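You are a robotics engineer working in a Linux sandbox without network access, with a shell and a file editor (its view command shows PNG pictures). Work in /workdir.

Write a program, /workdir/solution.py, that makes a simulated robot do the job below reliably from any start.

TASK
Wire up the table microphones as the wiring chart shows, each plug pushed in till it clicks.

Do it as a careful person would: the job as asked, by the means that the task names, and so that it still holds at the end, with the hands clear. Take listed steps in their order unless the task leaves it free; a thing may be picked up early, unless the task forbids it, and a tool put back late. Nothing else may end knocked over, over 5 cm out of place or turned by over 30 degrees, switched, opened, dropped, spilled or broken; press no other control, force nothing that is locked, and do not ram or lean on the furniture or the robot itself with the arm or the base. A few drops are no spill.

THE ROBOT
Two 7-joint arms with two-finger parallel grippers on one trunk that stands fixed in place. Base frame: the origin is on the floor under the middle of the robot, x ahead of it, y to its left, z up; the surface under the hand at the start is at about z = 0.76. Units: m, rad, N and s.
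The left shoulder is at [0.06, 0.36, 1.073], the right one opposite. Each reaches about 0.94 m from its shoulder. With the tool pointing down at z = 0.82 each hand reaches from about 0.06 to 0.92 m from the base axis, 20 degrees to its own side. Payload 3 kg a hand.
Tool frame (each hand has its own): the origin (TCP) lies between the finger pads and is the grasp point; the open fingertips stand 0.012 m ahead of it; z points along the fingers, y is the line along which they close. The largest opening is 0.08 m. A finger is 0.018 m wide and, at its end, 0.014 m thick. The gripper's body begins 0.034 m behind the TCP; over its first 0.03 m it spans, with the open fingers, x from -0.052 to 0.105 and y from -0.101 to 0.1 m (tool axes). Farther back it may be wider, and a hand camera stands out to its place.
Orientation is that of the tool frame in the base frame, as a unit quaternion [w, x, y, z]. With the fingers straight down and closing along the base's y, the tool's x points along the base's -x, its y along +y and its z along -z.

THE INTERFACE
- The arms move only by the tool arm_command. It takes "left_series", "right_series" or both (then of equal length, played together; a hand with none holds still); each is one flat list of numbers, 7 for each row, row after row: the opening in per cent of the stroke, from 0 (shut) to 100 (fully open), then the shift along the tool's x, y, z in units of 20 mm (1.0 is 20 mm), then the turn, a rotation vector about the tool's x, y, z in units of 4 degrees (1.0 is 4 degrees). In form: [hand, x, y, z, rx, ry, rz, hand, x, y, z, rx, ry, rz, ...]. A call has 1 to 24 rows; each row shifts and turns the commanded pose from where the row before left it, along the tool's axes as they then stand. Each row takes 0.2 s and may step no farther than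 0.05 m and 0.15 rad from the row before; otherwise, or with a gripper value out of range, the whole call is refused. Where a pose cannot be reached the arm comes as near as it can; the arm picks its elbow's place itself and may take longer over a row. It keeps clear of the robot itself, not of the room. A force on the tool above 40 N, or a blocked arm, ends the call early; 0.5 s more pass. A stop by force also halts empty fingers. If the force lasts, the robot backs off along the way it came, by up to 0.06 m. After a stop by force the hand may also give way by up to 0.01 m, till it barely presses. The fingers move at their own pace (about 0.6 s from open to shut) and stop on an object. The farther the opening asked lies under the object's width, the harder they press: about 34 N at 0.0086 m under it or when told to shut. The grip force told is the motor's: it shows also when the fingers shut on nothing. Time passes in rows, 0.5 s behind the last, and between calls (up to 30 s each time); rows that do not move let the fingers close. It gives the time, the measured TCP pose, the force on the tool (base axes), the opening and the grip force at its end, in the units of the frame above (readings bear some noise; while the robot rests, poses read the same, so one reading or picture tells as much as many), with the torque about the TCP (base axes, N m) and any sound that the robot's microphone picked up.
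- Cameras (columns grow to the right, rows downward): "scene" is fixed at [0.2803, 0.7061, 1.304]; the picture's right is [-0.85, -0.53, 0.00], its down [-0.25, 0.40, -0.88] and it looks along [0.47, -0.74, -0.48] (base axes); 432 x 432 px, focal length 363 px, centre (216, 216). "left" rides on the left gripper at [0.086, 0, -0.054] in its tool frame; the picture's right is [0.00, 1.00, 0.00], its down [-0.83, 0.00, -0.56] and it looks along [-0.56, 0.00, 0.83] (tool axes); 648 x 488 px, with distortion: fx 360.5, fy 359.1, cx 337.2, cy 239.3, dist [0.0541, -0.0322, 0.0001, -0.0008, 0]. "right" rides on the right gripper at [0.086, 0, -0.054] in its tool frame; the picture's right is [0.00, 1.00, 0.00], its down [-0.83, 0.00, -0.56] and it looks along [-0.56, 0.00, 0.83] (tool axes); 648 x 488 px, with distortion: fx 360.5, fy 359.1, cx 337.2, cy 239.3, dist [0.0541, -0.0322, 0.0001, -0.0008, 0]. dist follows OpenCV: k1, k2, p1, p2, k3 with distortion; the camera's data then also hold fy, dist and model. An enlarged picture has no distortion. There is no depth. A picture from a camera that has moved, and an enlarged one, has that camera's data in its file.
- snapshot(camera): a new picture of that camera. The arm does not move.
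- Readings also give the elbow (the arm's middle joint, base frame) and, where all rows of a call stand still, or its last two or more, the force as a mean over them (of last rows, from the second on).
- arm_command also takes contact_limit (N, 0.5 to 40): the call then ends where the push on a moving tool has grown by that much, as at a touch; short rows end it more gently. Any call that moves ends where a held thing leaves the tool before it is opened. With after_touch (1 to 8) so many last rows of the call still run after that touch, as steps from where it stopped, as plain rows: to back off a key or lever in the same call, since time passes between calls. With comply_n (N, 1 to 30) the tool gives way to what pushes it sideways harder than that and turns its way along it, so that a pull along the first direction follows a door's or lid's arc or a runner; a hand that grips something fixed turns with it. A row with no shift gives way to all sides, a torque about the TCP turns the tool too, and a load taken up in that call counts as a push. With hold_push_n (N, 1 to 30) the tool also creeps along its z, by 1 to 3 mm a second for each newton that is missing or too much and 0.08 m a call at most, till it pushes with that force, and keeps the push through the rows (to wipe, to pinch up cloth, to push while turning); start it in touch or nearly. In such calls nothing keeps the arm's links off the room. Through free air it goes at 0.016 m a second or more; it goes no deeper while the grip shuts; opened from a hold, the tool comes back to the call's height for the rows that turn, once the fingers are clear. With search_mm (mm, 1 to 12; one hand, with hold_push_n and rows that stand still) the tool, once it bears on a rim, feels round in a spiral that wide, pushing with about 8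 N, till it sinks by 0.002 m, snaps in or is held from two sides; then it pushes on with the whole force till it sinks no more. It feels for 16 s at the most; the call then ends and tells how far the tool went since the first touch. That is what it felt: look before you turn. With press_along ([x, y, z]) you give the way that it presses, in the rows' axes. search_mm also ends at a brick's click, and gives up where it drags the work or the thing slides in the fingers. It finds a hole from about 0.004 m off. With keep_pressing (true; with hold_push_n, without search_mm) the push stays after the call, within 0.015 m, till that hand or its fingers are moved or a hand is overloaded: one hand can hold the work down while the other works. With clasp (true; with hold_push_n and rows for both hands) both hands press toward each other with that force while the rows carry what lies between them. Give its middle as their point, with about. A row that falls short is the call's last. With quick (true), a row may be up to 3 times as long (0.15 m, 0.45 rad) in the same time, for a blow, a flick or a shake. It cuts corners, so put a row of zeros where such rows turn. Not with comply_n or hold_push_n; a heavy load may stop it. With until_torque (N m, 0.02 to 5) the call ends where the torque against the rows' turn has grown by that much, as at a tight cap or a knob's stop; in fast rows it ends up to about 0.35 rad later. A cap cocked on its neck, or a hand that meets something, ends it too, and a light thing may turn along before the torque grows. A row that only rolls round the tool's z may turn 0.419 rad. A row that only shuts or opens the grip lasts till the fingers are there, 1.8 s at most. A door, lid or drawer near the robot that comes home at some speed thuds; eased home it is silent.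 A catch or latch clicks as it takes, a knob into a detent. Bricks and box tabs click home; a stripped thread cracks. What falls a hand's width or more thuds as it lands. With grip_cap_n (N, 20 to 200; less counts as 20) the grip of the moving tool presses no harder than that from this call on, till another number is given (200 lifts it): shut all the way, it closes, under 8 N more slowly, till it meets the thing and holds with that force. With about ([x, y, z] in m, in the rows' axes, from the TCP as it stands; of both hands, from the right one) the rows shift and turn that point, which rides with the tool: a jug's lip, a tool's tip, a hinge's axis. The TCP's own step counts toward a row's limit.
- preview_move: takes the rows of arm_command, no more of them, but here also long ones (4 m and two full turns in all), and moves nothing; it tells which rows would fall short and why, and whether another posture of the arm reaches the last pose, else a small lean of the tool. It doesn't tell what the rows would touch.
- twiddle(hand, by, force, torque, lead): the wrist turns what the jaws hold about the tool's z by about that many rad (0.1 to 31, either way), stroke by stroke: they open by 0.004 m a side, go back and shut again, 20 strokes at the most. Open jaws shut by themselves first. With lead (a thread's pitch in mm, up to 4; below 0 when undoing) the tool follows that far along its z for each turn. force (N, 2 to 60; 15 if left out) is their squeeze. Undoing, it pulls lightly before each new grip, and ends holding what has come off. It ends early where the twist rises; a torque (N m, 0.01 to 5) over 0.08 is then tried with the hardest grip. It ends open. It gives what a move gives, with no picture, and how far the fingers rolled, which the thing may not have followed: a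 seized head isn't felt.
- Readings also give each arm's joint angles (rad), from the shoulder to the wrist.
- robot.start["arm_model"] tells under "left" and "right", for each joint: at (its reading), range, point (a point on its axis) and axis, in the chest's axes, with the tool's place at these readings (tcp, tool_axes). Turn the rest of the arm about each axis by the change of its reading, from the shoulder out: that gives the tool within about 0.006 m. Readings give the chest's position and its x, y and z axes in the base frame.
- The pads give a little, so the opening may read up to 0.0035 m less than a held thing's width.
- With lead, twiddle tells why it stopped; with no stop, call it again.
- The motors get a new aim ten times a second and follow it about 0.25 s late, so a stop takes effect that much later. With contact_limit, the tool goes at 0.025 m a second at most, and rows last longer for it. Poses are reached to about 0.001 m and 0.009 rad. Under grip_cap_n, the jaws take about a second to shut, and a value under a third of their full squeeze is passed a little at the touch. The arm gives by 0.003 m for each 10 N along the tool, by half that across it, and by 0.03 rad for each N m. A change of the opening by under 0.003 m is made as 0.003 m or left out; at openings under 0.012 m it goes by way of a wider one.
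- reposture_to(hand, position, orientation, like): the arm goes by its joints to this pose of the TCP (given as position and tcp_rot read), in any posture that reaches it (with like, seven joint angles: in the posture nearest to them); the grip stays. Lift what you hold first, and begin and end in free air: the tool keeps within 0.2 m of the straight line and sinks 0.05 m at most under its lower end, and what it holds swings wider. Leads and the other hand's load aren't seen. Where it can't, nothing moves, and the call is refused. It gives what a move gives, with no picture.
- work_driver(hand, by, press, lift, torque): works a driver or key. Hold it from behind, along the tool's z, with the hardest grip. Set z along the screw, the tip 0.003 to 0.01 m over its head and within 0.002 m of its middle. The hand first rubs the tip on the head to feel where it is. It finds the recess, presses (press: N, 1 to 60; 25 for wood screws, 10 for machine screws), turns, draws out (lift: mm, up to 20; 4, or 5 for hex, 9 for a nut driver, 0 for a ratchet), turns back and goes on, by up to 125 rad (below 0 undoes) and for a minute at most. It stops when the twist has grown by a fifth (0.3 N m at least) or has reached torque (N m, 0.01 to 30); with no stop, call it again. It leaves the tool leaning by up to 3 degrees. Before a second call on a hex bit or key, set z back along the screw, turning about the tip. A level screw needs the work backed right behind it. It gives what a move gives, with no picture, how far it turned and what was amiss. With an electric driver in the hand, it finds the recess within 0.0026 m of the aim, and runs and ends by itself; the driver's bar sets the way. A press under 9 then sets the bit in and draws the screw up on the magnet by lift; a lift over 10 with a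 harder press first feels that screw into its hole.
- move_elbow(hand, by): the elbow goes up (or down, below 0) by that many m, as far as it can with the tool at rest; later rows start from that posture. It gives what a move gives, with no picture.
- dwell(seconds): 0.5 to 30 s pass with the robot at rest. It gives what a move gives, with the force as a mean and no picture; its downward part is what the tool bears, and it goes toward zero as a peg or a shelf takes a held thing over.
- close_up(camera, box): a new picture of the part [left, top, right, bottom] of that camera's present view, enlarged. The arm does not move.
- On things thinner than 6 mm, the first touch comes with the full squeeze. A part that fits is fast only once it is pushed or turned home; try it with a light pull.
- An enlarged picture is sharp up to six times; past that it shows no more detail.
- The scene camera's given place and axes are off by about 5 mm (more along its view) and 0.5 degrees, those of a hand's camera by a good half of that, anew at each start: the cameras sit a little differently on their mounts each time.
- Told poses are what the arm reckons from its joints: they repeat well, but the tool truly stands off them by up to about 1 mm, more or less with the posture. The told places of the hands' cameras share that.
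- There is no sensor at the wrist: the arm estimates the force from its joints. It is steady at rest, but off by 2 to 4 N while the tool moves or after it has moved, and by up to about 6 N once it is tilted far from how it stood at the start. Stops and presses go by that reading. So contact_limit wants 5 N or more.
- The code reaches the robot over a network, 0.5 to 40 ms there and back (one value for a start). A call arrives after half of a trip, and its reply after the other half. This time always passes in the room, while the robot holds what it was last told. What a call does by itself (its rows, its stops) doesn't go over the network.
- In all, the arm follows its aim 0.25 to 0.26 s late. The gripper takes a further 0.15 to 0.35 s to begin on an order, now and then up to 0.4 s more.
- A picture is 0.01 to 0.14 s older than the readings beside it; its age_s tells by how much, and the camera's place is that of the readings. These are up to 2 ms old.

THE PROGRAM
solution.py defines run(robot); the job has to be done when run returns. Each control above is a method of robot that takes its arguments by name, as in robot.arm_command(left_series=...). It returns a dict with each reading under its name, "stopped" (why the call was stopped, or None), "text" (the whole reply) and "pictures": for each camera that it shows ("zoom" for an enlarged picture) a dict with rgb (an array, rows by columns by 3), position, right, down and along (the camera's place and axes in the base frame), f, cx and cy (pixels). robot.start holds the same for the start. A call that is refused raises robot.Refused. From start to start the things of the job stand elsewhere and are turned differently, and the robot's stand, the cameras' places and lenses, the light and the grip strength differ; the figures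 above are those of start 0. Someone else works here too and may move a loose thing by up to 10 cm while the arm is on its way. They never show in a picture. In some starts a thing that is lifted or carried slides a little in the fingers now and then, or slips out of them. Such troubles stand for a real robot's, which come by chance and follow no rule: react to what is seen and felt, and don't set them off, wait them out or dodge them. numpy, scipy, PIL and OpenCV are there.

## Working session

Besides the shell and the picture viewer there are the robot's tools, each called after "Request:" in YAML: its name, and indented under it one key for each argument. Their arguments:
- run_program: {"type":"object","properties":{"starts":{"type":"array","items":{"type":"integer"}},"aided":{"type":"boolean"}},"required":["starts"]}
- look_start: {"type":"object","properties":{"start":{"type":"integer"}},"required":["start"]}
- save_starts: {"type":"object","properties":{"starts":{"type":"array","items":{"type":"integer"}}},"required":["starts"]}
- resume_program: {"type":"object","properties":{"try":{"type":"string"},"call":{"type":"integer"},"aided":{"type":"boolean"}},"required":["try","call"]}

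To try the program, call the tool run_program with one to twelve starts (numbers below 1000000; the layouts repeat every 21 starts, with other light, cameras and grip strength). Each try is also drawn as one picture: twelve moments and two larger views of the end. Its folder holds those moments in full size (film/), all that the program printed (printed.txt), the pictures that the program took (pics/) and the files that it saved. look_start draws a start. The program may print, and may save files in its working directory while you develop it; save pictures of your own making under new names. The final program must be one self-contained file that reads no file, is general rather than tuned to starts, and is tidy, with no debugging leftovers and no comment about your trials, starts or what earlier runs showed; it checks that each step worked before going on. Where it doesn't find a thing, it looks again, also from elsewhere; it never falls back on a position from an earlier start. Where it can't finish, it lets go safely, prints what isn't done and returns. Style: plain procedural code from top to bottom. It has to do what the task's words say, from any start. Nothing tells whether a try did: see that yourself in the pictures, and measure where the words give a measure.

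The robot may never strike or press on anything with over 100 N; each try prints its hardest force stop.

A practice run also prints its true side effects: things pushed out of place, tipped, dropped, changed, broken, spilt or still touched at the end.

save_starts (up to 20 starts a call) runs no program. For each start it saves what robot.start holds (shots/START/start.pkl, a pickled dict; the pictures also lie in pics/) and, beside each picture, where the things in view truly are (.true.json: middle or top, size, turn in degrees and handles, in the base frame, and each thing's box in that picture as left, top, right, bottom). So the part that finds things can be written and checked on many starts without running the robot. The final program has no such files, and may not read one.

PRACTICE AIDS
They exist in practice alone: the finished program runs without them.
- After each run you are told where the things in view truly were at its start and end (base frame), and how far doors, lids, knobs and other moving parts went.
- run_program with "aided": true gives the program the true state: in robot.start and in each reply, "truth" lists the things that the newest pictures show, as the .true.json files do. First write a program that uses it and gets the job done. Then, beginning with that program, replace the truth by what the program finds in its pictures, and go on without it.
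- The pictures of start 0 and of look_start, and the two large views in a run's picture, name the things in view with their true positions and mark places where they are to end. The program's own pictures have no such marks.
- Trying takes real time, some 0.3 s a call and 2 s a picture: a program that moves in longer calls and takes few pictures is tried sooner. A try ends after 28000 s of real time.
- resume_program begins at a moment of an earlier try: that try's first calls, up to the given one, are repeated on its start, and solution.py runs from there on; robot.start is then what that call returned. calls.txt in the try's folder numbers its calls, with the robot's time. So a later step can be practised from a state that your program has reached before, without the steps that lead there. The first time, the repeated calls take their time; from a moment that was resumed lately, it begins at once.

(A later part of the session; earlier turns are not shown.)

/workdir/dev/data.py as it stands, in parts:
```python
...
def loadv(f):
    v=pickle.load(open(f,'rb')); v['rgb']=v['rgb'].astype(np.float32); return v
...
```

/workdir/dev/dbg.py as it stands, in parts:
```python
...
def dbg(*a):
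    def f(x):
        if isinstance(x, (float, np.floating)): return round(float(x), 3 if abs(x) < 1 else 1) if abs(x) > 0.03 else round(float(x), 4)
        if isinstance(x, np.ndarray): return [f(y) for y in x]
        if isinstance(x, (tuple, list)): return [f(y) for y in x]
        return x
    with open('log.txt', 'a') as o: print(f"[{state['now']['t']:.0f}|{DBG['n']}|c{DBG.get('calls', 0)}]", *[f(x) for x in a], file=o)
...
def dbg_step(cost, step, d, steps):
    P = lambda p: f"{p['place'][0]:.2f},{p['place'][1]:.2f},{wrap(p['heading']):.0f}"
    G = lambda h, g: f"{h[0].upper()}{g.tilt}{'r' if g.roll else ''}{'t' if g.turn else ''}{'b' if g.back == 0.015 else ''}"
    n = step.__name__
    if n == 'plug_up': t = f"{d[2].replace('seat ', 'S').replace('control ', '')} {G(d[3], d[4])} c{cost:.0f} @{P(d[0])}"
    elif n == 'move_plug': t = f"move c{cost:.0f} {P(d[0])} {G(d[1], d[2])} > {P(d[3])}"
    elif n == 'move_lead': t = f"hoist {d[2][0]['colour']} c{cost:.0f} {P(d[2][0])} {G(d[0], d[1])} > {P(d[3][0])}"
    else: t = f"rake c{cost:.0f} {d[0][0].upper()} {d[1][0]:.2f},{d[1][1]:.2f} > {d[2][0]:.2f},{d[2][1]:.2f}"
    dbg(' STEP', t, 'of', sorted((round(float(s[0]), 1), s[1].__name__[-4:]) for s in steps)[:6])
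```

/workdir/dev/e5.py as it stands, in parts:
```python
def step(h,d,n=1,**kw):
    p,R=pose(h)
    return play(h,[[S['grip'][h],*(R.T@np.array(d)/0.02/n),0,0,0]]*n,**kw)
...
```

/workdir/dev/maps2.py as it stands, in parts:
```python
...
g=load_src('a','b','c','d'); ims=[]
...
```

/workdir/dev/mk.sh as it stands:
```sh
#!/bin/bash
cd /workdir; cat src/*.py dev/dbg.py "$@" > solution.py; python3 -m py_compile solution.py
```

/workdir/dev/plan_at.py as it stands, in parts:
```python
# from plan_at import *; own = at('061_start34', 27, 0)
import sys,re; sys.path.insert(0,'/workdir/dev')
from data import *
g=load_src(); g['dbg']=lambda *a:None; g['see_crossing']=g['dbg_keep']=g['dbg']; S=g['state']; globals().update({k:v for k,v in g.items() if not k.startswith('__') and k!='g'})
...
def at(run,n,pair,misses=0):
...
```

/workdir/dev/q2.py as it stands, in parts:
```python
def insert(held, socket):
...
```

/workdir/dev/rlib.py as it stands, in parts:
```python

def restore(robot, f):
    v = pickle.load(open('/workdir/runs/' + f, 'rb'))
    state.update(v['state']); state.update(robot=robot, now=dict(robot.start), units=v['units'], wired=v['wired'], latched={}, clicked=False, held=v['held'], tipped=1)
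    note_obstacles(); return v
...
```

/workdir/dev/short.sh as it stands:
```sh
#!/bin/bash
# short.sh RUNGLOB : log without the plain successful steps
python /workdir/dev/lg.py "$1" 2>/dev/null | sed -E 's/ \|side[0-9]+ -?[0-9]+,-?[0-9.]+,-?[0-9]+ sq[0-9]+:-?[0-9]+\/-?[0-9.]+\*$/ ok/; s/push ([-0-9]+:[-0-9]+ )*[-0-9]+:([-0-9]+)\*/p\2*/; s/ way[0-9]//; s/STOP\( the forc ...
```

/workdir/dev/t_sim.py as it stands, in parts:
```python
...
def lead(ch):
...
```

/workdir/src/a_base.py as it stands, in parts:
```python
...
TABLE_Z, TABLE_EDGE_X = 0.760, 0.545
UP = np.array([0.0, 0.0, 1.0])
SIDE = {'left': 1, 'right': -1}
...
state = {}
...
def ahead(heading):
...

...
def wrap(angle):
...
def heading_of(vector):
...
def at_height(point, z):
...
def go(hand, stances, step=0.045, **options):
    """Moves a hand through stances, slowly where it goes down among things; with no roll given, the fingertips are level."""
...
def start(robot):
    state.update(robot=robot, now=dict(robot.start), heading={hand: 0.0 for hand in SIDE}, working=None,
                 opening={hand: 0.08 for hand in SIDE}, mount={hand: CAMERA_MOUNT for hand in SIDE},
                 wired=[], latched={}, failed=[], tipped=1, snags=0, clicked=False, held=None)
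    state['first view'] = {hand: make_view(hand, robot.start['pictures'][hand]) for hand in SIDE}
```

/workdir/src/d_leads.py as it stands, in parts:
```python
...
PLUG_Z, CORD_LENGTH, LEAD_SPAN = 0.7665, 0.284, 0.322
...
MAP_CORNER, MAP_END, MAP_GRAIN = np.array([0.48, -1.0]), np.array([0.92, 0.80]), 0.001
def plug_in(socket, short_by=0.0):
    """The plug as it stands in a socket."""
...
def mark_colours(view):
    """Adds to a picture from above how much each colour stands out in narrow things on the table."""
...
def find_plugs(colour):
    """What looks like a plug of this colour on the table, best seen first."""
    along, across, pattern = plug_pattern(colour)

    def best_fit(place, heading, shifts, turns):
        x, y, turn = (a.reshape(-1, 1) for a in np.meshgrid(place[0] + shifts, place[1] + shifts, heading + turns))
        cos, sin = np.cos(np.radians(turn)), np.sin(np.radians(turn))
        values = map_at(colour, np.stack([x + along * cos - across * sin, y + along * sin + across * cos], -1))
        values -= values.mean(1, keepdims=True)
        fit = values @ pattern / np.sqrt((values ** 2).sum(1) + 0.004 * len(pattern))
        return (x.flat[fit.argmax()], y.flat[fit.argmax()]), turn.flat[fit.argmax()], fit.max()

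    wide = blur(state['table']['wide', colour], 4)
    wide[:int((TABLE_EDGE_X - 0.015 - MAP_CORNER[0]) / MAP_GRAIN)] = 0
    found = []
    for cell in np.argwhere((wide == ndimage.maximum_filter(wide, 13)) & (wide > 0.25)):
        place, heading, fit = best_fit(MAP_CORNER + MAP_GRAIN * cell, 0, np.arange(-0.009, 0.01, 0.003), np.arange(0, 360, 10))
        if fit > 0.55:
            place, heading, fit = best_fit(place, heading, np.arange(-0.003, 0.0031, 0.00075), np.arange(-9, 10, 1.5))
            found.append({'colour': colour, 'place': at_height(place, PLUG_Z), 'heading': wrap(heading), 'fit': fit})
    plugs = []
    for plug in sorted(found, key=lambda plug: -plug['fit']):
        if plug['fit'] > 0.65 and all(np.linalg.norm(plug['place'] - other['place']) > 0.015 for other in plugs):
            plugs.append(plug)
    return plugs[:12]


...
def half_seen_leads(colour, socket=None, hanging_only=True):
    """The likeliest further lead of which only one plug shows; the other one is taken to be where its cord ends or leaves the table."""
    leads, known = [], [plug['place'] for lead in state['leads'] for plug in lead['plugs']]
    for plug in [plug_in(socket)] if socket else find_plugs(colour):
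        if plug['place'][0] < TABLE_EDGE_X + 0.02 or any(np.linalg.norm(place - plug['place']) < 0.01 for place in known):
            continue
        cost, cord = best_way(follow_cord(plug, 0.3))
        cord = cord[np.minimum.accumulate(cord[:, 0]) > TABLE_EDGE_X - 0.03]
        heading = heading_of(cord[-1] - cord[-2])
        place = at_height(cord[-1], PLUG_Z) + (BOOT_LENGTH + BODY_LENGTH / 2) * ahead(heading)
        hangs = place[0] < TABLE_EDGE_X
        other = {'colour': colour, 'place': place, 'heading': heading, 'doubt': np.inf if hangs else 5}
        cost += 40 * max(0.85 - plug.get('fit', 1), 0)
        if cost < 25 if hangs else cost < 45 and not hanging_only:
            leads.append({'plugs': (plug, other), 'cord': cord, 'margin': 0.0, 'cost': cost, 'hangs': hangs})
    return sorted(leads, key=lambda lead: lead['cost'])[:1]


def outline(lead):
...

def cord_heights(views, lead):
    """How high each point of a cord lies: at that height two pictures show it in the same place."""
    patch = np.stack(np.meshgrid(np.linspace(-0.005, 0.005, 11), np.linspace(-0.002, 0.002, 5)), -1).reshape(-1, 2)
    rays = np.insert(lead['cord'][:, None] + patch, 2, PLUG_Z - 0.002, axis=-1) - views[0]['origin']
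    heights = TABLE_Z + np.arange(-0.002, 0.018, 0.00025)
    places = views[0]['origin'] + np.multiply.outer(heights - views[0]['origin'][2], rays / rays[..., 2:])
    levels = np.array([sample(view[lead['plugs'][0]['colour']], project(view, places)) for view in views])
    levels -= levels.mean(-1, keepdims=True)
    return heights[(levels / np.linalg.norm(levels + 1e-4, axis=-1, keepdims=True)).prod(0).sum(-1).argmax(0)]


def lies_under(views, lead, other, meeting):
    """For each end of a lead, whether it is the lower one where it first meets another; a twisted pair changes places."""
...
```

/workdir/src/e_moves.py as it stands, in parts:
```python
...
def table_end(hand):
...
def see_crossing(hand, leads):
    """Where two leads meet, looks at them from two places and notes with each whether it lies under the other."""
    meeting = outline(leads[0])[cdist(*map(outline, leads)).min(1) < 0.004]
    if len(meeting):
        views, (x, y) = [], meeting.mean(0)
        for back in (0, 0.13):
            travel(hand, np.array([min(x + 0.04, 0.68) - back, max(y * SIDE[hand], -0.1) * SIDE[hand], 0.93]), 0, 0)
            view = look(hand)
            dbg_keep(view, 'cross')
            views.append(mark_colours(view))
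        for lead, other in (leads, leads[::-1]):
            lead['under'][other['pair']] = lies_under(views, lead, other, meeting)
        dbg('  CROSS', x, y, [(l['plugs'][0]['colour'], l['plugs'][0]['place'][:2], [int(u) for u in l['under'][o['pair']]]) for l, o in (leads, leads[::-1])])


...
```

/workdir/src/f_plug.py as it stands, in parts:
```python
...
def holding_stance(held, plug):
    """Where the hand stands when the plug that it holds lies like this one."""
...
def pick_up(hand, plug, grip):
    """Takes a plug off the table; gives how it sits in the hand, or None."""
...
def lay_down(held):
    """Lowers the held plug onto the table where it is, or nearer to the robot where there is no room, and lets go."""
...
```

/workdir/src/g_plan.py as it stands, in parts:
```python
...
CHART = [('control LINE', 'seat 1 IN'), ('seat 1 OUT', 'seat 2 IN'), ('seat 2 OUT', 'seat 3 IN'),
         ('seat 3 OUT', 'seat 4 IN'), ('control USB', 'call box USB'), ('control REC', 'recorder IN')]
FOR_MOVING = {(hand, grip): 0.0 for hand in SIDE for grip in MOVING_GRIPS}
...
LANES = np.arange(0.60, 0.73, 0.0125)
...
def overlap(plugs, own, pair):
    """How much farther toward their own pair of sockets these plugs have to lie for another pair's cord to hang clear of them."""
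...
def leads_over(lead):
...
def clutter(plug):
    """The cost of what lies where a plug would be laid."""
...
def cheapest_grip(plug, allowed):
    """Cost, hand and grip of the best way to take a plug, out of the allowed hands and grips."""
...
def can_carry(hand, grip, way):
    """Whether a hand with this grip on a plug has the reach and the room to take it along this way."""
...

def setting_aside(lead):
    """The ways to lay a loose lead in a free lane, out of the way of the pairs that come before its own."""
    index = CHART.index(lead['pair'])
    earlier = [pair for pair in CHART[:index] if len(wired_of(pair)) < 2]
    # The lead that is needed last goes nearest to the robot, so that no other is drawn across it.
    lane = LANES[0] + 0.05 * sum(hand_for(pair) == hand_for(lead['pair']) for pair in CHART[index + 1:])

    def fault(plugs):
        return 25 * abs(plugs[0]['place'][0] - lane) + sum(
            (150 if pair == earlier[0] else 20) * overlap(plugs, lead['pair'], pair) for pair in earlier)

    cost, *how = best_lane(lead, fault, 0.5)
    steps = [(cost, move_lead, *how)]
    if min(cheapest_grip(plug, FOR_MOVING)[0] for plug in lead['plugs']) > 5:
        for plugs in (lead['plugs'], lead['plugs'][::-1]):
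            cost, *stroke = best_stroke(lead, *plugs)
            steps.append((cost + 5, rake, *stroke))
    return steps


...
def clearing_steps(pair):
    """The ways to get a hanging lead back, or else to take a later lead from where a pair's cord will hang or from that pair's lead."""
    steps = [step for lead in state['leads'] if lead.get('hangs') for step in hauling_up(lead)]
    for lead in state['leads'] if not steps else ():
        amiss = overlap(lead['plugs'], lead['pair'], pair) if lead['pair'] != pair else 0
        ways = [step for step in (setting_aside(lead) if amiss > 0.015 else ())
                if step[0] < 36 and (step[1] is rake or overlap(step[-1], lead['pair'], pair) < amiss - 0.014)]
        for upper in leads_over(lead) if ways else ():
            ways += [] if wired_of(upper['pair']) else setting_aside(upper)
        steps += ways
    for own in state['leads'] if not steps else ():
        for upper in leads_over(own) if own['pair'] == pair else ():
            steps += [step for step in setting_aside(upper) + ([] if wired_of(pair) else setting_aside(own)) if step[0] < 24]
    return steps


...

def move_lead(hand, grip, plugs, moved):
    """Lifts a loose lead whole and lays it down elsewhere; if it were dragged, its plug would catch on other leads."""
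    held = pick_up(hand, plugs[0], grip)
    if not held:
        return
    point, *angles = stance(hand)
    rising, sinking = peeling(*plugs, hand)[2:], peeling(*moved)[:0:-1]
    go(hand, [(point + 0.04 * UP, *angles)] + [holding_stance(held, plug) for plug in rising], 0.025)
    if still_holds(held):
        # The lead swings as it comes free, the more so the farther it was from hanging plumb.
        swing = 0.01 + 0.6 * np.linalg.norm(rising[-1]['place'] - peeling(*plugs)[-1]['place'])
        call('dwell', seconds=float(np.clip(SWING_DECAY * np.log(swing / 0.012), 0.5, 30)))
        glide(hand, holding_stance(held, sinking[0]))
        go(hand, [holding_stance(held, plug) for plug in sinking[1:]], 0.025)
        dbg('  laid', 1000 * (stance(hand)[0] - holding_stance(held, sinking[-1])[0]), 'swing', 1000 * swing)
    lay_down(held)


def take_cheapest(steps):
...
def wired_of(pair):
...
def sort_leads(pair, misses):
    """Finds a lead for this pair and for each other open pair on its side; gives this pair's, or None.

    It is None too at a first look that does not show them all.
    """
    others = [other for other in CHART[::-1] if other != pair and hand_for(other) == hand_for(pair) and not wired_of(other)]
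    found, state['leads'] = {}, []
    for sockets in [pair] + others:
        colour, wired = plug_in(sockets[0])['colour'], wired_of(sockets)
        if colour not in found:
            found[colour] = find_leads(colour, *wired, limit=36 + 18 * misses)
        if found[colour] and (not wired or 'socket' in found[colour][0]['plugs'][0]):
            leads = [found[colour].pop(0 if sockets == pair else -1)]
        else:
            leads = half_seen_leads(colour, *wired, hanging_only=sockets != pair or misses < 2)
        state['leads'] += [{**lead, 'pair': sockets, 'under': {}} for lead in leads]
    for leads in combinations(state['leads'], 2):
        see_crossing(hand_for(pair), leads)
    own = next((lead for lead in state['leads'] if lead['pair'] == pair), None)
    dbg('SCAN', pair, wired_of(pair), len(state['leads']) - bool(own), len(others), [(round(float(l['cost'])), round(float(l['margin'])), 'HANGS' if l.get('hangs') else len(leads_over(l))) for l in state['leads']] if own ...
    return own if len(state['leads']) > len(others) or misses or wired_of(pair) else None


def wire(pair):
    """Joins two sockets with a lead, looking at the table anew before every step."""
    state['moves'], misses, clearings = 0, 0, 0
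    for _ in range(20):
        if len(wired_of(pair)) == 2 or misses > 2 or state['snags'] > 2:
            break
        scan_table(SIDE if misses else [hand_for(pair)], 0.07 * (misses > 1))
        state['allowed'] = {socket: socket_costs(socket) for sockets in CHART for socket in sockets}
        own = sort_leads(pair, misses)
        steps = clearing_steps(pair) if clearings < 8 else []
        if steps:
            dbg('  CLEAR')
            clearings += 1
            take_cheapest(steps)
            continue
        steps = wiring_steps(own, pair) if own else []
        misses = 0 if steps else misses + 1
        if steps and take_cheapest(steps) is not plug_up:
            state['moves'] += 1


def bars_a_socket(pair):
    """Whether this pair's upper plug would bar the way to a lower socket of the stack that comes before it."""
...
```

```bash
cd /workdir && ls runs/067_start57 | sed -n 36,52p | tr '\n' ' '; python3 dev/maps2.py 1 1.2 067_start57:37,45 2>&1 | tail -3; grep -n "CROSS\|STEP\|SCAN" runs/067_start120/log.txt | head -16 | cut -c1-260
```

```text
v029_cross.pkl v030_socket.pkl v031_hover.pkl v032_before.pkl v033_over.pkl v034_over.pkl v035_over.pkl v036_over.pkl v037_over.pkl v038_cross.pkl v039_cross.pkl v040_hover.pkl v041_over.pkl v042_over.pkl v043_over.pkl v044_over.pkl v045_over.pkl 1:[33|10|c22]   CROSS 0.681 0.191 [['blue', [0.674, 0.101], [1, 1]], ['red', [0.673, 0.311], [0, 0]]]
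2:[36|12|c26]   CROSS 0.678 0.199 [['blue', [0.674, 0.101], [1, 1]], ['white', [0.666, 0.225], [0, 0]]]
3:[38|14|c30]   CROSS 0.684 0.183 [['red', [0.673, 0.311], [1, 0]], ['white', [0.666, 0.225], [0, 0]]]
4:[38|14|c30] SCAN ['control LINE', 'seat 1 IN'] [] 2 2 [[7, 29, 2], [15, 21, 1], [3, 33, 0]]
6:[38|14|c30]  STEP hoist white c10 0.67,0.22,114 L10t > 0.62,0.55,90 of [[9.8, 'lead'], [9.8, 'lead'], [18.3, 'lead']]
10:[113|21|c58]   CROSS 0.68 0.179 [['blue', [0.675, 0.101], [1, 1]], ['red', [0.674, 0.31], [0, 0]]]
11:[113|21|c58] SCAN ['control LINE', 'seat 1 IN'] [] 2 2 [[4, 32, 1], [11, 25, 0], [2, 34, 0]]
13:[113|21|c58]  STEP hoist red c14 0.70,-0.02,-84 L10r > 0.60,0.30,-90 of [[13.8, 'lead']]
18:[176|26|c87] SCAN ['control LINE', 'seat 1 IN'] [] 2 2 [[2, 34, 0], [2, 34, 0], [3, 33, 0]]
19:[176|26|c87]  STEP LINE L30 c7 @0.67,0.10,-96 of [[7.3, 'g_up'], [10.5, 'lead'], [14.5, 'rake'], [32.4, 'rake']]
32:[221|33|c121] SCAN ['control LINE', 'seat 1 IN'] ['control LINE'] 2 2 [[4, 32, 0], [2, 34, 0], [3, 33, 0]]
33:[221|33|c121]  STEP S1 IN L30 c2 @0.68,0.40,74 of [[1.8, 'g_up']]
50:[296|44|c175]   CROSS 0.596 -0.321 [['blue', [0.598, -0.508], [1, 0]], ['blue', [0.565, -0.103], [1, 0]]]
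51:[296|44|c175] SCAN ['seat 1 OUT', 'seat 2 IN'] [] 2 2 [[3, 33, 0], [2, 34, 1], [3, 33, 1]]
53:[296|44|c175]  STEP hoist blue c16 0.67,-0.20,58 R20 > 0.62,-0.37,90 of [[15.7, 'lead'], [19.4, 'lead']]
59:[339|50|c203] SCAN ['seat 1 OUT', 'seat 2 IN'] [] 0 2 [[3, 33, 0]]
```

View /workdir/v/a.png

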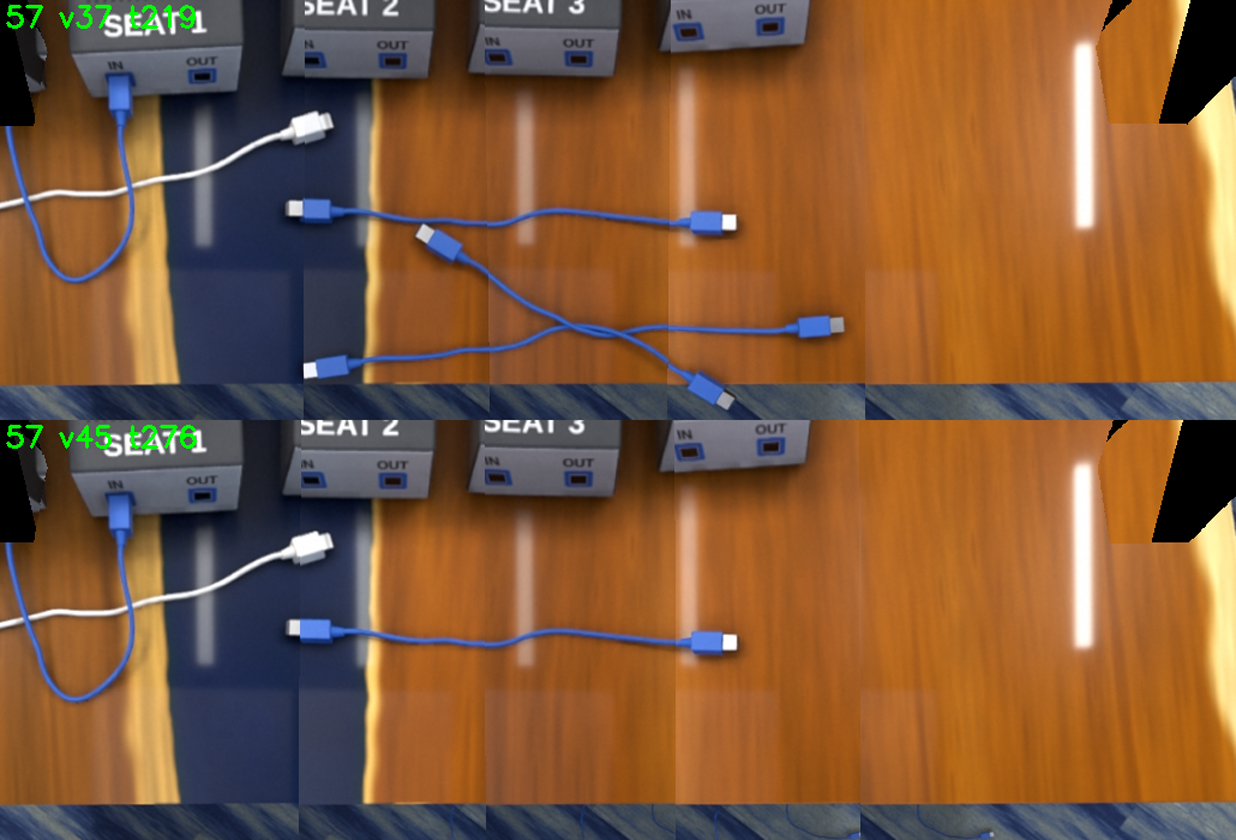

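```bash
cd /workdir && grep -H "CROSS" runs/06[4-7]*/log.txt | sed -E 's/runs\///; s/\/log.txt//' | grep -E "\[1, 0\]|\[0, 1\]" | cut -c1-200; echo; grep -H "CROSS" runs/06[4-7]*/log.txt | wc -l
```

```text
066_start143:[887|10|c25]   CROSS 0.645 0.46 [['white', [0.748, 0.282], [0, 1]], ['red', [0.618, 0.369], [0, 1]]]
067_start120:[38|14|c30]   CROSS 0.684 0.183 [['red', [0.673, 0.311], [1, 0]], ['white', [0.666, 0.225], [0, 0]]]
067_start120:[296|44|c175]   CROSS 0.596 -0.321 [['blue', [0.598, -0.508], [1, 0]], ['blue', [0.565, -0.103], [1, 0]]]
067_start57:[39|14|c30]   CROSS 0.686 0.186 [['red', [0.672, 0.31], [1, 0]], ['white', [0.666, 0.223], [0, 1]]]
067_start57:[226|39|c146]   CROSS 0.596 -0.329 [['blue', [0.598, -0.509], [1, 0]], ['blue', [0.565, -0.106], [1, 0]]]
067_start72:[32|11|c24]   CROSS 0.69 0.099 [['blue', [0.696, 0.171], [0, 0]], ['white', [0.644, 0.215], [1, 0]]]
067_start72:[105|17|c49]   CROSS 0.69 0.113 [['blue', [0.697, 0.172], [0, 0]], ['white', [0.758, -0.095], [0, 1]]]

27
```

```bash
cd /workdir && python3 - <<'EOF'
import re
def sub(f, a, b):
    s = open(f).read(); assert s.count(a) == 1, (f, a, s.count(a)); open(f, 'w').write(s.replace(a, b))
sub('src/d_leads.py', '''def cord_heights(views, lead):''', '''def meeting_points(lead, other):
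    return outline(lead)[cdist(outline(lead), outline(other)).min(1) < 0.004]


def cord_heights(views, lead):''')
sub('src/e_moves.py', '''    meeting = outline(leads[0])[cdist(*map(outline, leads)).min(1) < 0.004]
''', '''    meeting = meeting_points(*leads)
''')
sub('src/g_plan.py', '''def setting_aside(lead):
    """The ways to lay a loose lead in a free lane, out of the way of the pairs that come before its own."""
''', '''def untwisting(lead, other):
    """The way to undo a twist of two leads, if there is one: the end of this one that lies on top is laid across the other."""
    under, middle = lead['under'][other['pair']], at_height(meeting_points(lead, other).mean(0), PLUG_Z)
    if sum(under) != 1 or sum(other['under'][lead['pair']]) != 1:
        return []
    plug = lead['plugs'][under.index(False)]
    arm, length = plug['place'] - middle, np.linalg.norm(plug['place'] - middle)
    across = heading_of(max((end['place'] - middle for end in other['plugs']), key=lambda way: way @ arm))
    heading = across + np.sign(wrap(across - heading_of(arm))) * np.degrees(np.arcsin(min(0.055 / length, 0.9)))
    moved = {**plug, 'place': middle + 0.95 * length * ahead(heading), 'heading': heading}
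    cost, hand, grip = cheapest_grip(plug, {way: 2 + clutter(moved) for way in FOR_MOVING if can_carry(*way, [moved])})
    return [(cost, untwist, plug, hand, grip, moved)] if moved['place'][0] > LANES[0] - 0.02 else []


def setting_aside(lead):
    """The ways to lay a loose lead in a free lane, out of the way of the pairs that come before its own, or to make it ready for that."""
''')
sub('src/g_plan.py', '''    steps = [(cost, move_lead, *how)]
    if min(''', '''    steps = [(cost, move_lead, *how)] + [step for other in leads_over(lead) for step in untwisting(lead, other)]
    if min(''')
sub('src/g_plan.py', '''(step[1] is rake or overlap(''', '''(step[1] is not move_lead or overlap(''')
sub('src/g_plan.py', '''def move_lead(hand, grip, plugs, moved):''', '''def untwist(plug, hand, grip, moved):
    held = pick_up(hand, plug, grip)
    if held:
        go(hand, [holding_stance(held, {**moved, 'place': moved['place'] + 0.03 * UP})], 0.015)
        lay_down(held)


def move_lead(hand, grip, plugs, moved):''')
sub('dev/dbg.py', '''    elif n == 'move_plug': t = f"move c''', '''    elif n in ('move_plug', 'untwist'): t = f"{n[:4]} c''')
EOF
cat > dev/t_tw.py <<'EOF'
import sys; sys.path.insert(0,'/workdir/dev')
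from plan_at import *
def show(steps):
    for s in sorted(steps,key=lambda s:s[0])[:5]:
        print('  ',round(s[0],1),s[1].__name__,[ (d['place'][:2],round(d['heading'])) if isinstance(d,dict) else d for d in s[2:]] if s[1].__name__=='untwist' else '')
def cross(run,n):
    V=[mark_colours(loadv(f'/workdir/runs/{run}/v{k:03d}_cross.pkl')) for k in (n-1,n)]
    return V
for run,n,pair,cs in (('067_start57',37,1,[39]),('067_start57',8,0,[10,12,14]),('067_start120',42,1,[44]),('067_start120',8,0,[10,12,14])):
    it=iter(cs)
    def see(hand,leads):
        m=meeting_points(*leads)
        if len(m):
            V=cross(run,next(it))
            for l,o in (leads,leads[::-1]): l['under'][o['pair']]=lies_under(V,l,o,m)
    g['see_crossing']=see
    own=at(run,n,pair); print(run,n,[(l['plugs'][0]['colour'],[p['place'][:2] for p in l['plugs']],list(l['under'].values())) for l in S['leads']])
    show(clearing_steps(CHART[pair]))
EOF
time python3 dev/t_tw.py 2>&1 | sed 's/np\.True_/1/g; s/np\.False_/0/g; s/array//g'; python3 dev/maps2.py 1 1.2 067_start57:8
```

```text
067_start57 37 [('blue', [([ 0.685, -0.42 ]), ([ 0.695, -0.094])], []), ('blue', [([ 0.598, -0.509]), ([ 0.666, -0.199])], [[1, 0]]), ('blue', [([ 0.565, -0.106]), ([ 0.546, -0.419])], [[1, 0]])]
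   15.0 move_lead 
   17.8 move_lead 
   19.5 untwist [(([ 0.546, -0.419]), -123), 'right', Grip(tilt=10, roll=0, turn=180, back=0.002, lift=0.0055, dislike=0.8), (([ 0.649, -0.41 ]), -58)]
067_start57 8 [('blue', [([0.674, 0.101]), ([0.692, 0.43 ])], [[1, 1], [1, 1]]), ('red', [([0.672, 0.31 ]), ([ 0.694, -0.017])], [[0, 0], [1, 0]]), ('white', [([0.666, 0.223]), ([ 0.766, -0.09 ])], [[0, 0], [0, 1]])]
   18.8 move_lead 
   18.8 move_lead 
   18.8 move_lead 
   18.8 move_lead 
   inf untwist [(([0.666, 0.223]), 114), None, None, (([0.718, 0.206]), 32)]
067_start120 42 [('blue', [([ 0.685, -0.419]), ([ 0.695, -0.092])], []), ('blue', [([ 0.598, -0.508]), ([ 0.666, -0.197])], [[1, 0]]), ('blue', [([ 0.565, -0.103]), ([ 0.547, -0.418])], [[1, 0]])]
   15.7 move_lead 
   19.4 move_lead 
   19.8 untwist [(([ 0.547, -0.418]), -122), 'right', Grip(tilt=10, roll=0, turn=180, back=0.002, lift=0.0055, dislike=0.8), (([ 0.649, -0.409]), -59)]
067_start120 8 [('blue', [([0.674, 0.101]), ([0.692, 0.429])], [[1, 1], [1, 1]]), ('red', [([0.673, 0.311]), ([ 0.694, -0.019])], [[0, 0], [1, 0]]), ('white', [([0.666, 0.225]), ([ 0.766, -0.089])], [[0, 0], [0, 0]])]
   9.8 move_lead 
   9.8 move_lead 
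   18.3 move_lead 
real	0m25.874s
user	0m31.518s
sys	0m0.535s
```

View /workdir/v/a.png

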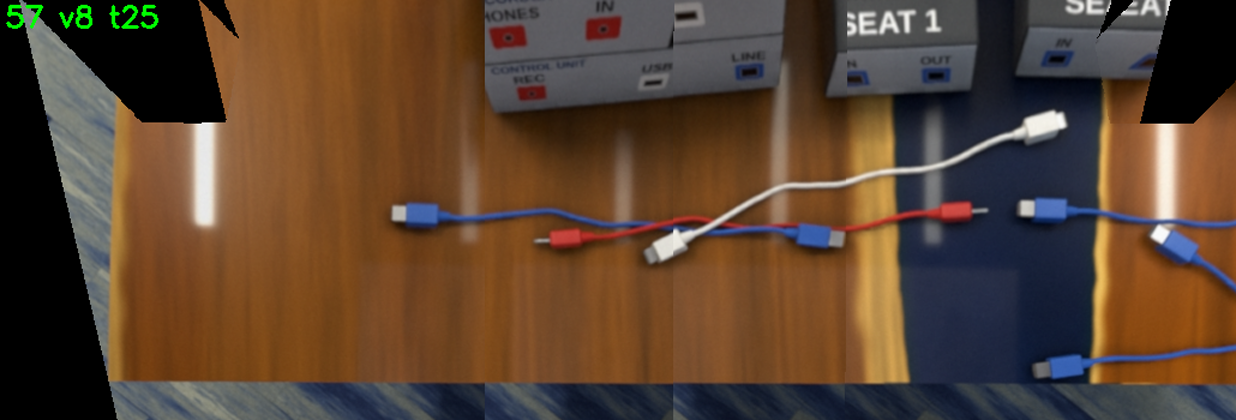

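```bash
cd /workdir && python3 - <<'EOF'
def sub(f, a, b):
    s = open(f).read(); assert s.count(a) == 1, (f, a, s.count(a)); open(f, 'w').write(s.replace(a, b))
s = open('src/g_plan.py').read()
a = s.index('def untwisting'); b = s.index('def setting_aside')
s = s[:a] + '''def untwisting(lead, other):
    """The ways to undo a twist of two leads, if there is one: the end of this one that lies on top is laid across the other."""
    under, middle = lead['under'][other['pair']], at_height(meeting_points(lead, other).mean(0), PLUG_Z)
    plug = lead['plugs'][int(under[0])]
    arm, length, steps = plug['place'] - middle, np.linalg.norm(plug['place'] - middle), []
    across = heading_of(max((end['place'] - middle for end in other['plugs']), key=lambda way: way @ arm))
    for aside in (0.035, 0.045, 0.055) if sum(under) == sum(other['under'][lead['pair']]) == 1 and length > 0.07 else ():
        heading = across + np.sign(wrap(across - heading_of(arm))) * np.degrees(np.arcsin(aside / length))
        moved = {**plug, 'place': middle + 0.95 * length * ahead(heading), 'heading': heading}
        cost, hand, grip = cheapest_grip(plug, {way: 4 - 50 * aside + clutter(moved) for way in FOR_MOVING if can_carry(*way, [moved])})
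        steps += [(cost, untwist, plug, hand, grip, moved)] if moved['place'][0] > LANES[0] - 0.02 else []
    return steps


''' + s[b:]
open('src/g_plan.py', 'w').write(s)
sub('src/d_leads.py', '''    for cell in np.argwhere((wide == ndimage.maximum_filter(wide, 13)) & (wide > 0.25)):
''', '''    for cell in np.argwhere((wide == ndimage.maximum_filter(wide, 13)) & (wide > 0.25)):
        if any((MAP_CORNER[1] + MAP_GRAIN * cell[1] - table_end(hand)) * side > 0.08 for hand, side in SIDE.items()):
            continue
''')
sub('src/d_leads.py', '''    leads, known = [], [plug['place'] for lead in state['leads'] for plug in lead['plugs']]
    for plug in [plug_in(socket)] if socket else find_plugs(colour):
        if plug['place'][0] < TABLE_EDGE_X + 0.02 or any(np.linalg.norm(place - plug['place']) < 0.01 for place in known):
            continue
''', '''    leads, known = [], [plug['place'] for lead in state['leads'] for plug in lead['plugs']]
    known += [plug_in(wired, behind)['place'] for wired in state['wired'] for behind in (0.02, 0.04, 0.06)]
    for plug in [plug_in(socket)] if socket else find_plugs(colour):
        if plug['place'][0] < TABLE_EDGE_X + 0.02 or not socket and any(np.hypot(*(place - plug['place'])[:2]) < 0.018 for place in known):
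            continue
''')
sub('src/g_plan.py', "limit=36 + 18 * misses", "limit=36 + 12 * misses")
sub('src/g_plan.py', '''        if len(wired_of(pair)) == 2 or misses > 2 or state['snags'] > 2:
''', '''        if len(wired_of(pair)) == 2 or misses > 2 or state['vain looks'].count(pair) > 11 or state['snags'] > 2:
''')
sub('src/g_plan.py', '''        misses = 0 if steps else misses + 1
        if steps and take_cheapest(steps) is not plug_up:
            state['moves'] += 1
''', '''        misses = 0 if steps else misses + 1
        if not steps:
            state['vain looks'].append(pair)
        elif take_cheapest(steps) is not plug_up:
            state['moves'] += 1
''')
sub('src/a_base.py', '''    state['first view'] =''', '''    state['vain looks'] = []
    state['first view'] =''')
EOF
sed -i "s/def restore(robot, f):/def restore(robot, f):\n    state['vain looks'] = []/" dev/rlib.py
time python3 dev/t_tw.py 2>&1 | sed 's/np\.True_/1/g; s/np\.False_/0/g; s/array//g'; grep -n "c14[0-9]\|c15[0-9]" runs/067_start57/log.txt | cut -c1-150 | head; sed -n 144,149p runs/067_start57/calls.txt | cut -c1-200
```

```text
067_start57 37 [('blue', [([ 0.685, -0.42 ]), ([ 0.695, -0.094])], []), ('blue', [([ 0.598, -0.509]), ([ 0.666, -0.199])], [[1, 0]]), ('blue', [([ 0.565, -0.106]), ([ 0.546, -0.419])], [[1, 0]])]
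   5.5 untwist [(([ 0.546, -0.419]), -123), 'right', Grip(tilt=10, roll=0, turn=180, back=0.002, lift=0.0055, dislike=0.8), (([ 0.64 , -0.416]), -64)]
   5.9 untwist [(([ 0.546, -0.419]), -123), 'right', Grip(tilt=10, roll=0, turn=180, back=0.002, lift=0.0055, dislike=0.8), (([ 0.63, -0.42]), -70)]
   15.0 move_lead 
   17.8 move_lead 
   18.8 untwist [(([ 0.546, -0.419]), -123), 'right', Grip(tilt=10, roll=0, turn=180, back=0.002, lift=0.0055, dislike=0.8), (([ 0.649, -0.41 ]), -58)]
067_start57 8 [('blue', [([0.674, 0.101]), ([0.692, 0.43 ])], [[1, 1], [1, 1]]), ('red', [([0.672, 0.31 ]), ([ 0.694, -0.017])], [[0, 0], [1, 0]]), ('white', [([0.666, 0.223]), ([ 0.766, -0.09 ])], [[0, 0], [0, 1]])]
   18.8 move_lead 
   18.8 move_lead 
   18.8 move_lead 
   18.8 move_lead 
   inf untwist [(([ 0.694, -0.017]), -87), None, None, (([0.771, 0.013]), -64)]
067_start120 42 [('blue', [([ 0.685, -0.419]), ([ 0.695, -0.092])], []), ('blue', [([ 0.598, -0.508]), ([ 0.666, -0.197])], [[1, 0]]), ('blue', [([ 0.565, -0.103]), ([ 0.547, -0.418])], [[1, 0]])]
   5.5 untwist [(([ 0.547, -0.418]), -122), 'right', Grip(tilt=10, roll=0, turn=180, back=0.002, lift=0.0055, dislike=0.8), (([ 0.64 , -0.414]), -65)]
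   6.1 untwist [(([ 0.547, -0.418]), -122), 'right', Grip(tilt=10, roll=0, turn=180, back=0.002, lift=0.0055, dislike=0.8), (([ 0.63 , -0.418]), -70)]
   15.7 move_lead 
   19.0 untwist [(([ 0.547, -0.418]), -122), 'right', Grip(tilt=10, roll=0, turn=180, back=0.002, lift=0.0055, dislike=0.8), (([ 0.649, -0.409]), -59)]
   19.4 move_lead 
067_start120 8 [('blue', [([0.674, 0.101]), ([0.692, 0.429])], [[1, 1], [1, 1]]), ('red', [([0.673, 0.311]), ([ 0.694, -0.019])], [[0, 0], [1, 0]]), ('white', [([0.666, 0.225]), ([ 0.766, -0.089])], [[0, 0], [0, 0]])]
   9.8 move_lead 
   9.8 move_lead 
   18.3 move_lead 
40:[226|39|c146]   CROSS 0.596 -0.329 [['blue', [0.598, -0.509], [1, 0]], ['blue', [0.565, -0.106], [1, 0]]]
41:[226|39|c146] SCAN ['seat 1 OUT', 'seat 2 IN'] [] 2 2 [[3, 33, 0], [1, 35, 1], [2, 34, 1]]
42:[226|39|c146]   CLEAR
43:[226|39|c146]  STEP hoist blue c15 0.67,-0.20,58 R20 > 0.62,-0.37,90 of [[15.0, 'lead'], [17.8, 'lead']]
44:[233|40|c148]   hover right blue fit 0.597 [-1.3, 0.283] -0.544
45:[239|40|c154]   gripped 0.0152 [-0.143, -0.0, 14.3] [[0.662, -0.202, 0.78], 57.9, 20.1, -0.174] [1.1, -0.2, 2.2]
293:[2030|511|c1401]   hover right blue fit 0.2 [7.0, 11.7] 3.8
294:[2038|516|c1411] SCAN ['seat 2 OUT', 'seat 3 IN'] [] 0 1 [[10, 26, 0]]
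295:[2058|525|c1430] SCAN ['seat 2 OUT', 'seat 3 IN'] [] 0 1 [[11, 26, 0]]
296:[2058|525|c1430]  STEP rake c18 R 0.70,-0.14 > 0.70,-0.19 of [[18.5, 'rake'], [21.4, 'g_up'], [22.3, 'lead'], [25.5, 'rake'], [59.3, 'g_up']]
144 224.4 s snapshot
145 226.3 s arm_command
146 226.4 s snapshot
147 232.6 s arm_command
148 232.7 s snapshot
149 233.8 s arm_command
real	0m24.186s
user	0m29.420s
sys	0m0.468s
```

```bash
cd /workdir && dev/mk.sh
```

```text
(no output)
```

Request:
run_program:
  starts: [141,162]

```text
start 141: the program ran to its end; ended at 1036 s after 720 calls; force stops 4, the hardest at 56 N; side effects: none; picture: runs/068_start141/film.png
truly, at the start (base frame, m): red audio lead middle [0.682, 0.147, 0.764]; red audio plug middle [0.67, 0.311, 0.767], turned 5.0 degrees; red audio plug middle [0.693, -0.018, 0.766], turned -176.0 degrees; white usb lead middle [0.719, 0.071, 0.764]; white usb plug middle [0.665, 0.223, 0.767], turned 26.0 degrees; white usb plug middle [0.763, -0.085, 0.766], turned -164.0 degrees; blue network lead middle [0.684, 0.266, 0.764]; blue network plug middle [0.689, 0.431, 0.766], turned -2.0 degrees; blue network plug middle [0.673, 0.102, 0.768], turned 173.0 degrees; blue network lead middle [0.581, -0.267, 0.764]; blue network plug middle [0.565, -0.105, 0.766], turned 8.0 degrees; blue network plug middle [0.547, -0.419, 0.766], turned 146.0 degrees; blue network lead middle [0.606, -0.346, 0.764]; blue network plug middle [0.665, -0.198, 0.766], turned -32.0 degrees; blue network plug middle [0.598, -0.508, 0.766], turned -176.0 degrees; blue network lead middle [0.689, -0.256, 0.763]
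truly, at the end (base frame, m): red audio lead middle [0.683, 0.293, 0.802]; red audio plug middle [0.768, 0.334, 0.784], turned -84.0 degrees; white usb lead middle [0.692, 0.202, 0.803]; white usb plug middle [0.779, 0.194, 0.84], turned -85.0 degrees; white usb plug middle [0.774, 0.239, 0.784], turned -83.0 degrees; blue network lead middle [0.708, 0.082, 0.774]; blue network plug middle [0.782, 0.065, 0.784], turned -89.0 degrees; blue network plug middle [0.785, 0.155, 0.784], turned -83.0 degrees; blue network lead middle [0.725, -0.174, 0.775]; blue network plug middle [0.8, -0.247, 0.784], turned -93.0 degrees; blue network plug middle [0.797, -0.156, 0.785], turned -94.0 degrees; blue network lead middle [0.722, -0.359, 0.773]; blue network plug middle [0.797, -0.311, 0.784], turned -94.0 degrees; blue network plug middle [0.821, -0.408, 0.784], turned -85.0 degrees; blue network lead middle [0.704, -0.044, 0.773]; blue network plug middle [0.786, 0.001, 0.784], turned -89.0 degrees
All leads are plugged in.

start 162: the program ran to its end; ended at 1763 s after 1237 calls; force stops 0; side effects: none; picture: runs/068_start162/film.png
truly, at the start (base frame, m): red audio lead middle [0.682, 0.146, 0.764]; red audio plug middle [0.67, 0.311, 0.767], turned 5.0 degrees; red audio plug middle [0.693, -0.018, 0.766], turned -176.0 degrees; white usb lead middle [0.719, 0.071, 0.764]; white usb plug middle [0.665, 0.222, 0.767], turned 26.0 degrees; white usb plug middle [0.762, -0.085, 0.766], turned -164.0 degrees; blue network lead middle [0.684, 0.266, 0.764]; blue network plug middle [0.689, 0.431, 0.766], turned -2.0 degrees; blue network plug middle [0.673, 0.102, 0.768], turned 173.0 degrees; blue network lead middle [0.581, -0.267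, 0.764]; blue network plug middle [0.565, -0.105, 0.766], turned 8.0 degrees; blue network plug middle [0.547, -0.419, 0.766], turned 146.0 degrees; blue network lead middle [0.606, -0.346, 0.764]; blue network plug middle [0.665, -0.198, 0.766], turned -32.0 degrees; blue network plug middle [0.598, -0.508, 0.766], turned -176.0 degrees; blue network lead middle [0.689, -0.256, 0.763]
truly, at the end (base frame, m): red audio lead middle [0.683, 0.294, 0.804]; red audio plug middle [0.772, 0.285, 0.84], turned -86.0 degrees; red audio plug middle [0.768, 0.337, 0.784], turned -85.0 degrees; white usb lead middle [0.69, 0.217, 0.806]; white usb plug middle [0.773, 0.243, 0.783], turned -90.0 degrees; white usb plug middle [0.776, 0.196, 0.841], turned -85.0 degrees; blue network lead middle [0.649, 0.222, 0.768]; blue network plug middle [0.759, 0.177, 0.767], turned -102.0 degrees; blue network plug middle [0.675, 0.158, 0.784], turned -119.0 degrees; blue network lead middle [0.656, -0.12, 0.78]; blue network plug middle [0.59, -0.038, 0.784], turned -115.0 degrees; blue network plug middle [0.793, -0.211, 0.784], turned -110.0 degrees; blue network lead middle [0.717, -0.335, 0.773]; blue network plug middle [0.774, -0.272, 0.784], turned -110.0 degrees; blue network plug middle [0.818, -0.409, 0.784], turned -86.0 degrees; blue network lead middle [0.555, 0.097, 0.78]
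All leads are plugged in.
```

```bash
cd /workdir && dev/short.sh '068_*' 200 | head -70
```

```text
== 068_start141
 |CROSS 0.68 0.184 [['blue', [0.674, 0.101], [0, 1]], ['red', [0.671, 0.31], [0, 0]]] |CROSS 0.677 0.199 [['blue', [0.674, 0.101], [0, 1]], ['white', [0.665, 0.223], [0, 0]]] |CROSS 0.684 0.181 [['red
[36|14|c30] CLEAR hoist white c18 .67,.22,114 L10t > .62,.55,90 |hov 0.37 |laid [1.0, 0.759, 0.289] swing 116.1 |CROSS 0.681 0.223 [['blue', [0.673, 0.101], [1, 1]], ['red', [0.674, 0.308], [0, 0]]]
[114|21|c60] CLEAR hoist red c15 .69,-.02,-84 L10r > .60,.30,-90 |laid [-0.5, 0.583, -0.419] swing 37.9
[176|26|c89] LINE L30 c7 @.67,.10,-97 t4.8 p14*
[221|33|c122] S1 IN L30 c1 @.68,.39,72 t6.5 |side37 -1,-0.4,-4* |CROSS 0.596 -0.324 [['blue', [0.598, -0.508], [1, 0]], ['blue', [0.565, -0.105], [1, 0]]]
[293|44|c174] CLEAR untw c5 .55,-.42,-124 R10t > .64,-.41,-64 w15.4 |CROSS 0.604 -0.291 [['blue', [0.598, -0.508], [0, 0]], ['blue', [0.564, -0.105], [1, 1]]]
[331|52|c203] CLEAR hoist blue c7 .60,-.51,-84 R10t > .60,-.79,-90 |laid [1.0, 0.548, 0.44] swing 24.0
[382|58|c230] CLEAR hoist blue c8 .65,-.42,-66 R20 > .72,-.73,-90 |laid [-3.0, 0.538, 1.0] swing 10.0
[484|73|c304] S2 IN R20 c0 @.67,-.25,-82 t4.7>5.6 |side77 -1,-0.5,4 STOP40*
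[542|82|c349] S3 IN R20 c6 @.73,-.40,87 t5.4>6.1 ok
[607|91|c394] S2 OUT R20 c0 @.70,-.50,-73 |sock 3,2,-2 t6.9 |side95 -0,0.3,-0 STOP56*
[733|109|c488] S4 IN R20 c0 @.62,-.53,-97 t3.5>4.2>6.3 |side113 0,-0.2,-0 STOP43 |side114 7,1.0,1 STOP40 ok
[822|119|c562] hoist white c8 .63,.22,-88 L20 > .67,.20,-90 |laid [-2.1, 0.693, -0.853] swing 10.0
[993|145|c687] recorder IN L20 c0 @.61,.56,86 t7.0 p10* |END []
== 068_start162
 |CROSS 0.678 0.174 [['blue', [0.672, 0.102], [1, 1]], ['red', [0.67, 0.311], [0, 0]]] |CROSS 0.676 0.198 [['blue', [0.672, 0.102], [1, 1]], ['white', [0.664, 0.223], [0, 0]]] |CROSS 0.683 0.185 [['re
[36|14|c30] CLEAR hoist red c19 .69,-.02,-87 L10r > .60,.30,-90 |laid [0.1, 0.12, -0.474] swing 35.7
[97|19|c59] S1 IN L20 c16 @.67,.10,-97 t7.9 |side23 1,1.4,-1* |CROSS 0.712 0.073 [['blue', [0.776, 0.063], [0, 0]], ['white', [0.702, 0.237], [1, 1]]]
[175|29|c110] LINE L30 c2 @.66,.31,84 t6.6 p16* |CROSS 0.596 -0.324 [['blue', [0.598, -0.506], [1, 0]], ['blue', [0.565, -0.102], [1, 0]]]
[225|39|c149] CLEAR untw c5 .55,-.42,-123 R10t > .64,-.41,-64 |CROSS 0.604 -0.288 [['blue', [0.598, -0.506], [0, 0]], ['blue', [0.565, -0.1], [1, 1]]]
[264|47|c179] CLEAR hoist blue c4 .60,-.51,-84 R10t > .60,-.76,-90 |laid [-1.7, -0.108, 0.226] swing 24.0
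[320|53|c207] CLEAR hoist blue c6 .65,-.42,-64 R20 > .72,-.76,-90 |laid [1.3, 1.0, -0.589] swing 10.0
[366|59|c236] S1 OUT R20 c1 @.69,-.09,90 |sock 2,3,-2 t5.5>5.5 ok
[492|77|c333] hoist blue c6 .73,-.76,-88 R20 > .67,-.56,-90 |laid [0.1, -1.2, 1.2] swing 69.6
[620|92|c405] S3 IN R20 c0 @.65,-.39,-84 |sock 3,-0,-4 t5.9 ok
[680|101|c452] S3 OUT R20 c1 @.60,-.44,82 |sock 3,1,-1 t7.8 ok
[804|118|c546] rake c14 L .72,.21 > .67,.21
[824|122|c558] USB L30 c10 @.65,.23,98 t4.3 p10*
[865|129|c591] move c15 .74,-.03,-66 L10r > .60,.13,-136
[897|134|c613] CLEAR rake c0 L .65,.19 > .65,.40
[917|138|c625] NONE
[936|147|c644] NONE
[955|156|c663] move c16 .74,-.04,-113 L10r > .70,.46,91 |hov 0.04
[972|161|c673] CLEAR rake c1 L .65,.24 > .65,.44 |heard: pop
[991|165|c685] NONE
[1008|174|c704] NONE
[1027|183|c723] CLEAR rake c0 L .65,.24 > .65,.45
[1060|192|c746] call box USB L20 c4 @.52,.27,-134 |sock -3,2,-1 |hov 0.10 |CROSS 0.59 0.282 [['white', [0.772, 0.242], [1, 1]], ['red', [0.59, 0.298], [0, 0]]]
[1092|200|c766] CLEAR rake c0 L .65,.26 > .65,.46
[1108|204|c778] CLEAR rake c0 L .65,.26 > .65,.46
[1126|208|c790] CLEAR rake c0 L .65,.27 > .65,.47
[1147|212|c802] CLEAR rake c0 L .65,.26 > .65,.47
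[1167|216|c814] CLEAR rake c0 L .65,.25 > .65,.46
[1185|220|c826] rake c23 L .59,.30 > .59,.25
[1206|224|c838] rake c23 L .56,.27 > .57,.22
[1226|228|c850] rake c24 L .58,.24 > .60,.19
[1245|232|c862] REC L30 c8 @.56,.31,-113 |hov 0.36 t8.5 p9*
[1285|239|c894] recorder IN L20 c0 @.60,.58,97 t-0.9 t5.2 push 0:12 1:18 2:21 |SHOULDERS p9*
[1352|251|c955] CLEAR rake c3 L .62,.24 > .62,.04
[1371|255|c967] NONE
[1388|264|c986] NONE
[1412|273|c1007] CLEAR rake c4 L .61,.19 > .61,.40
[1450|282|c1031] CLEAR rake c5 L .61,.33 > .61,.12
[1489|291|c1056] CLEAR rake c5 L .61,.15 > .61,.36
[1532|300|c1083] CLEAR rake c5 L .61,.29 > .61,.50
[1566|309|c1107] CLEAR rake c5 L .61,.33 > .61,.54
[1613|318|c1134] CLEAR rake c4 L .62,.33 > .62,.54
[1648|327|c1158] CLEAR rake c4 L .62,.34 > .62,.54
[1685|336|c1183] rake c19 L .59,.36 > .62,.40
[1709|340|c1198] call box USB L30 c2 @.56,.43,167 t2.2 p14* |END []
```

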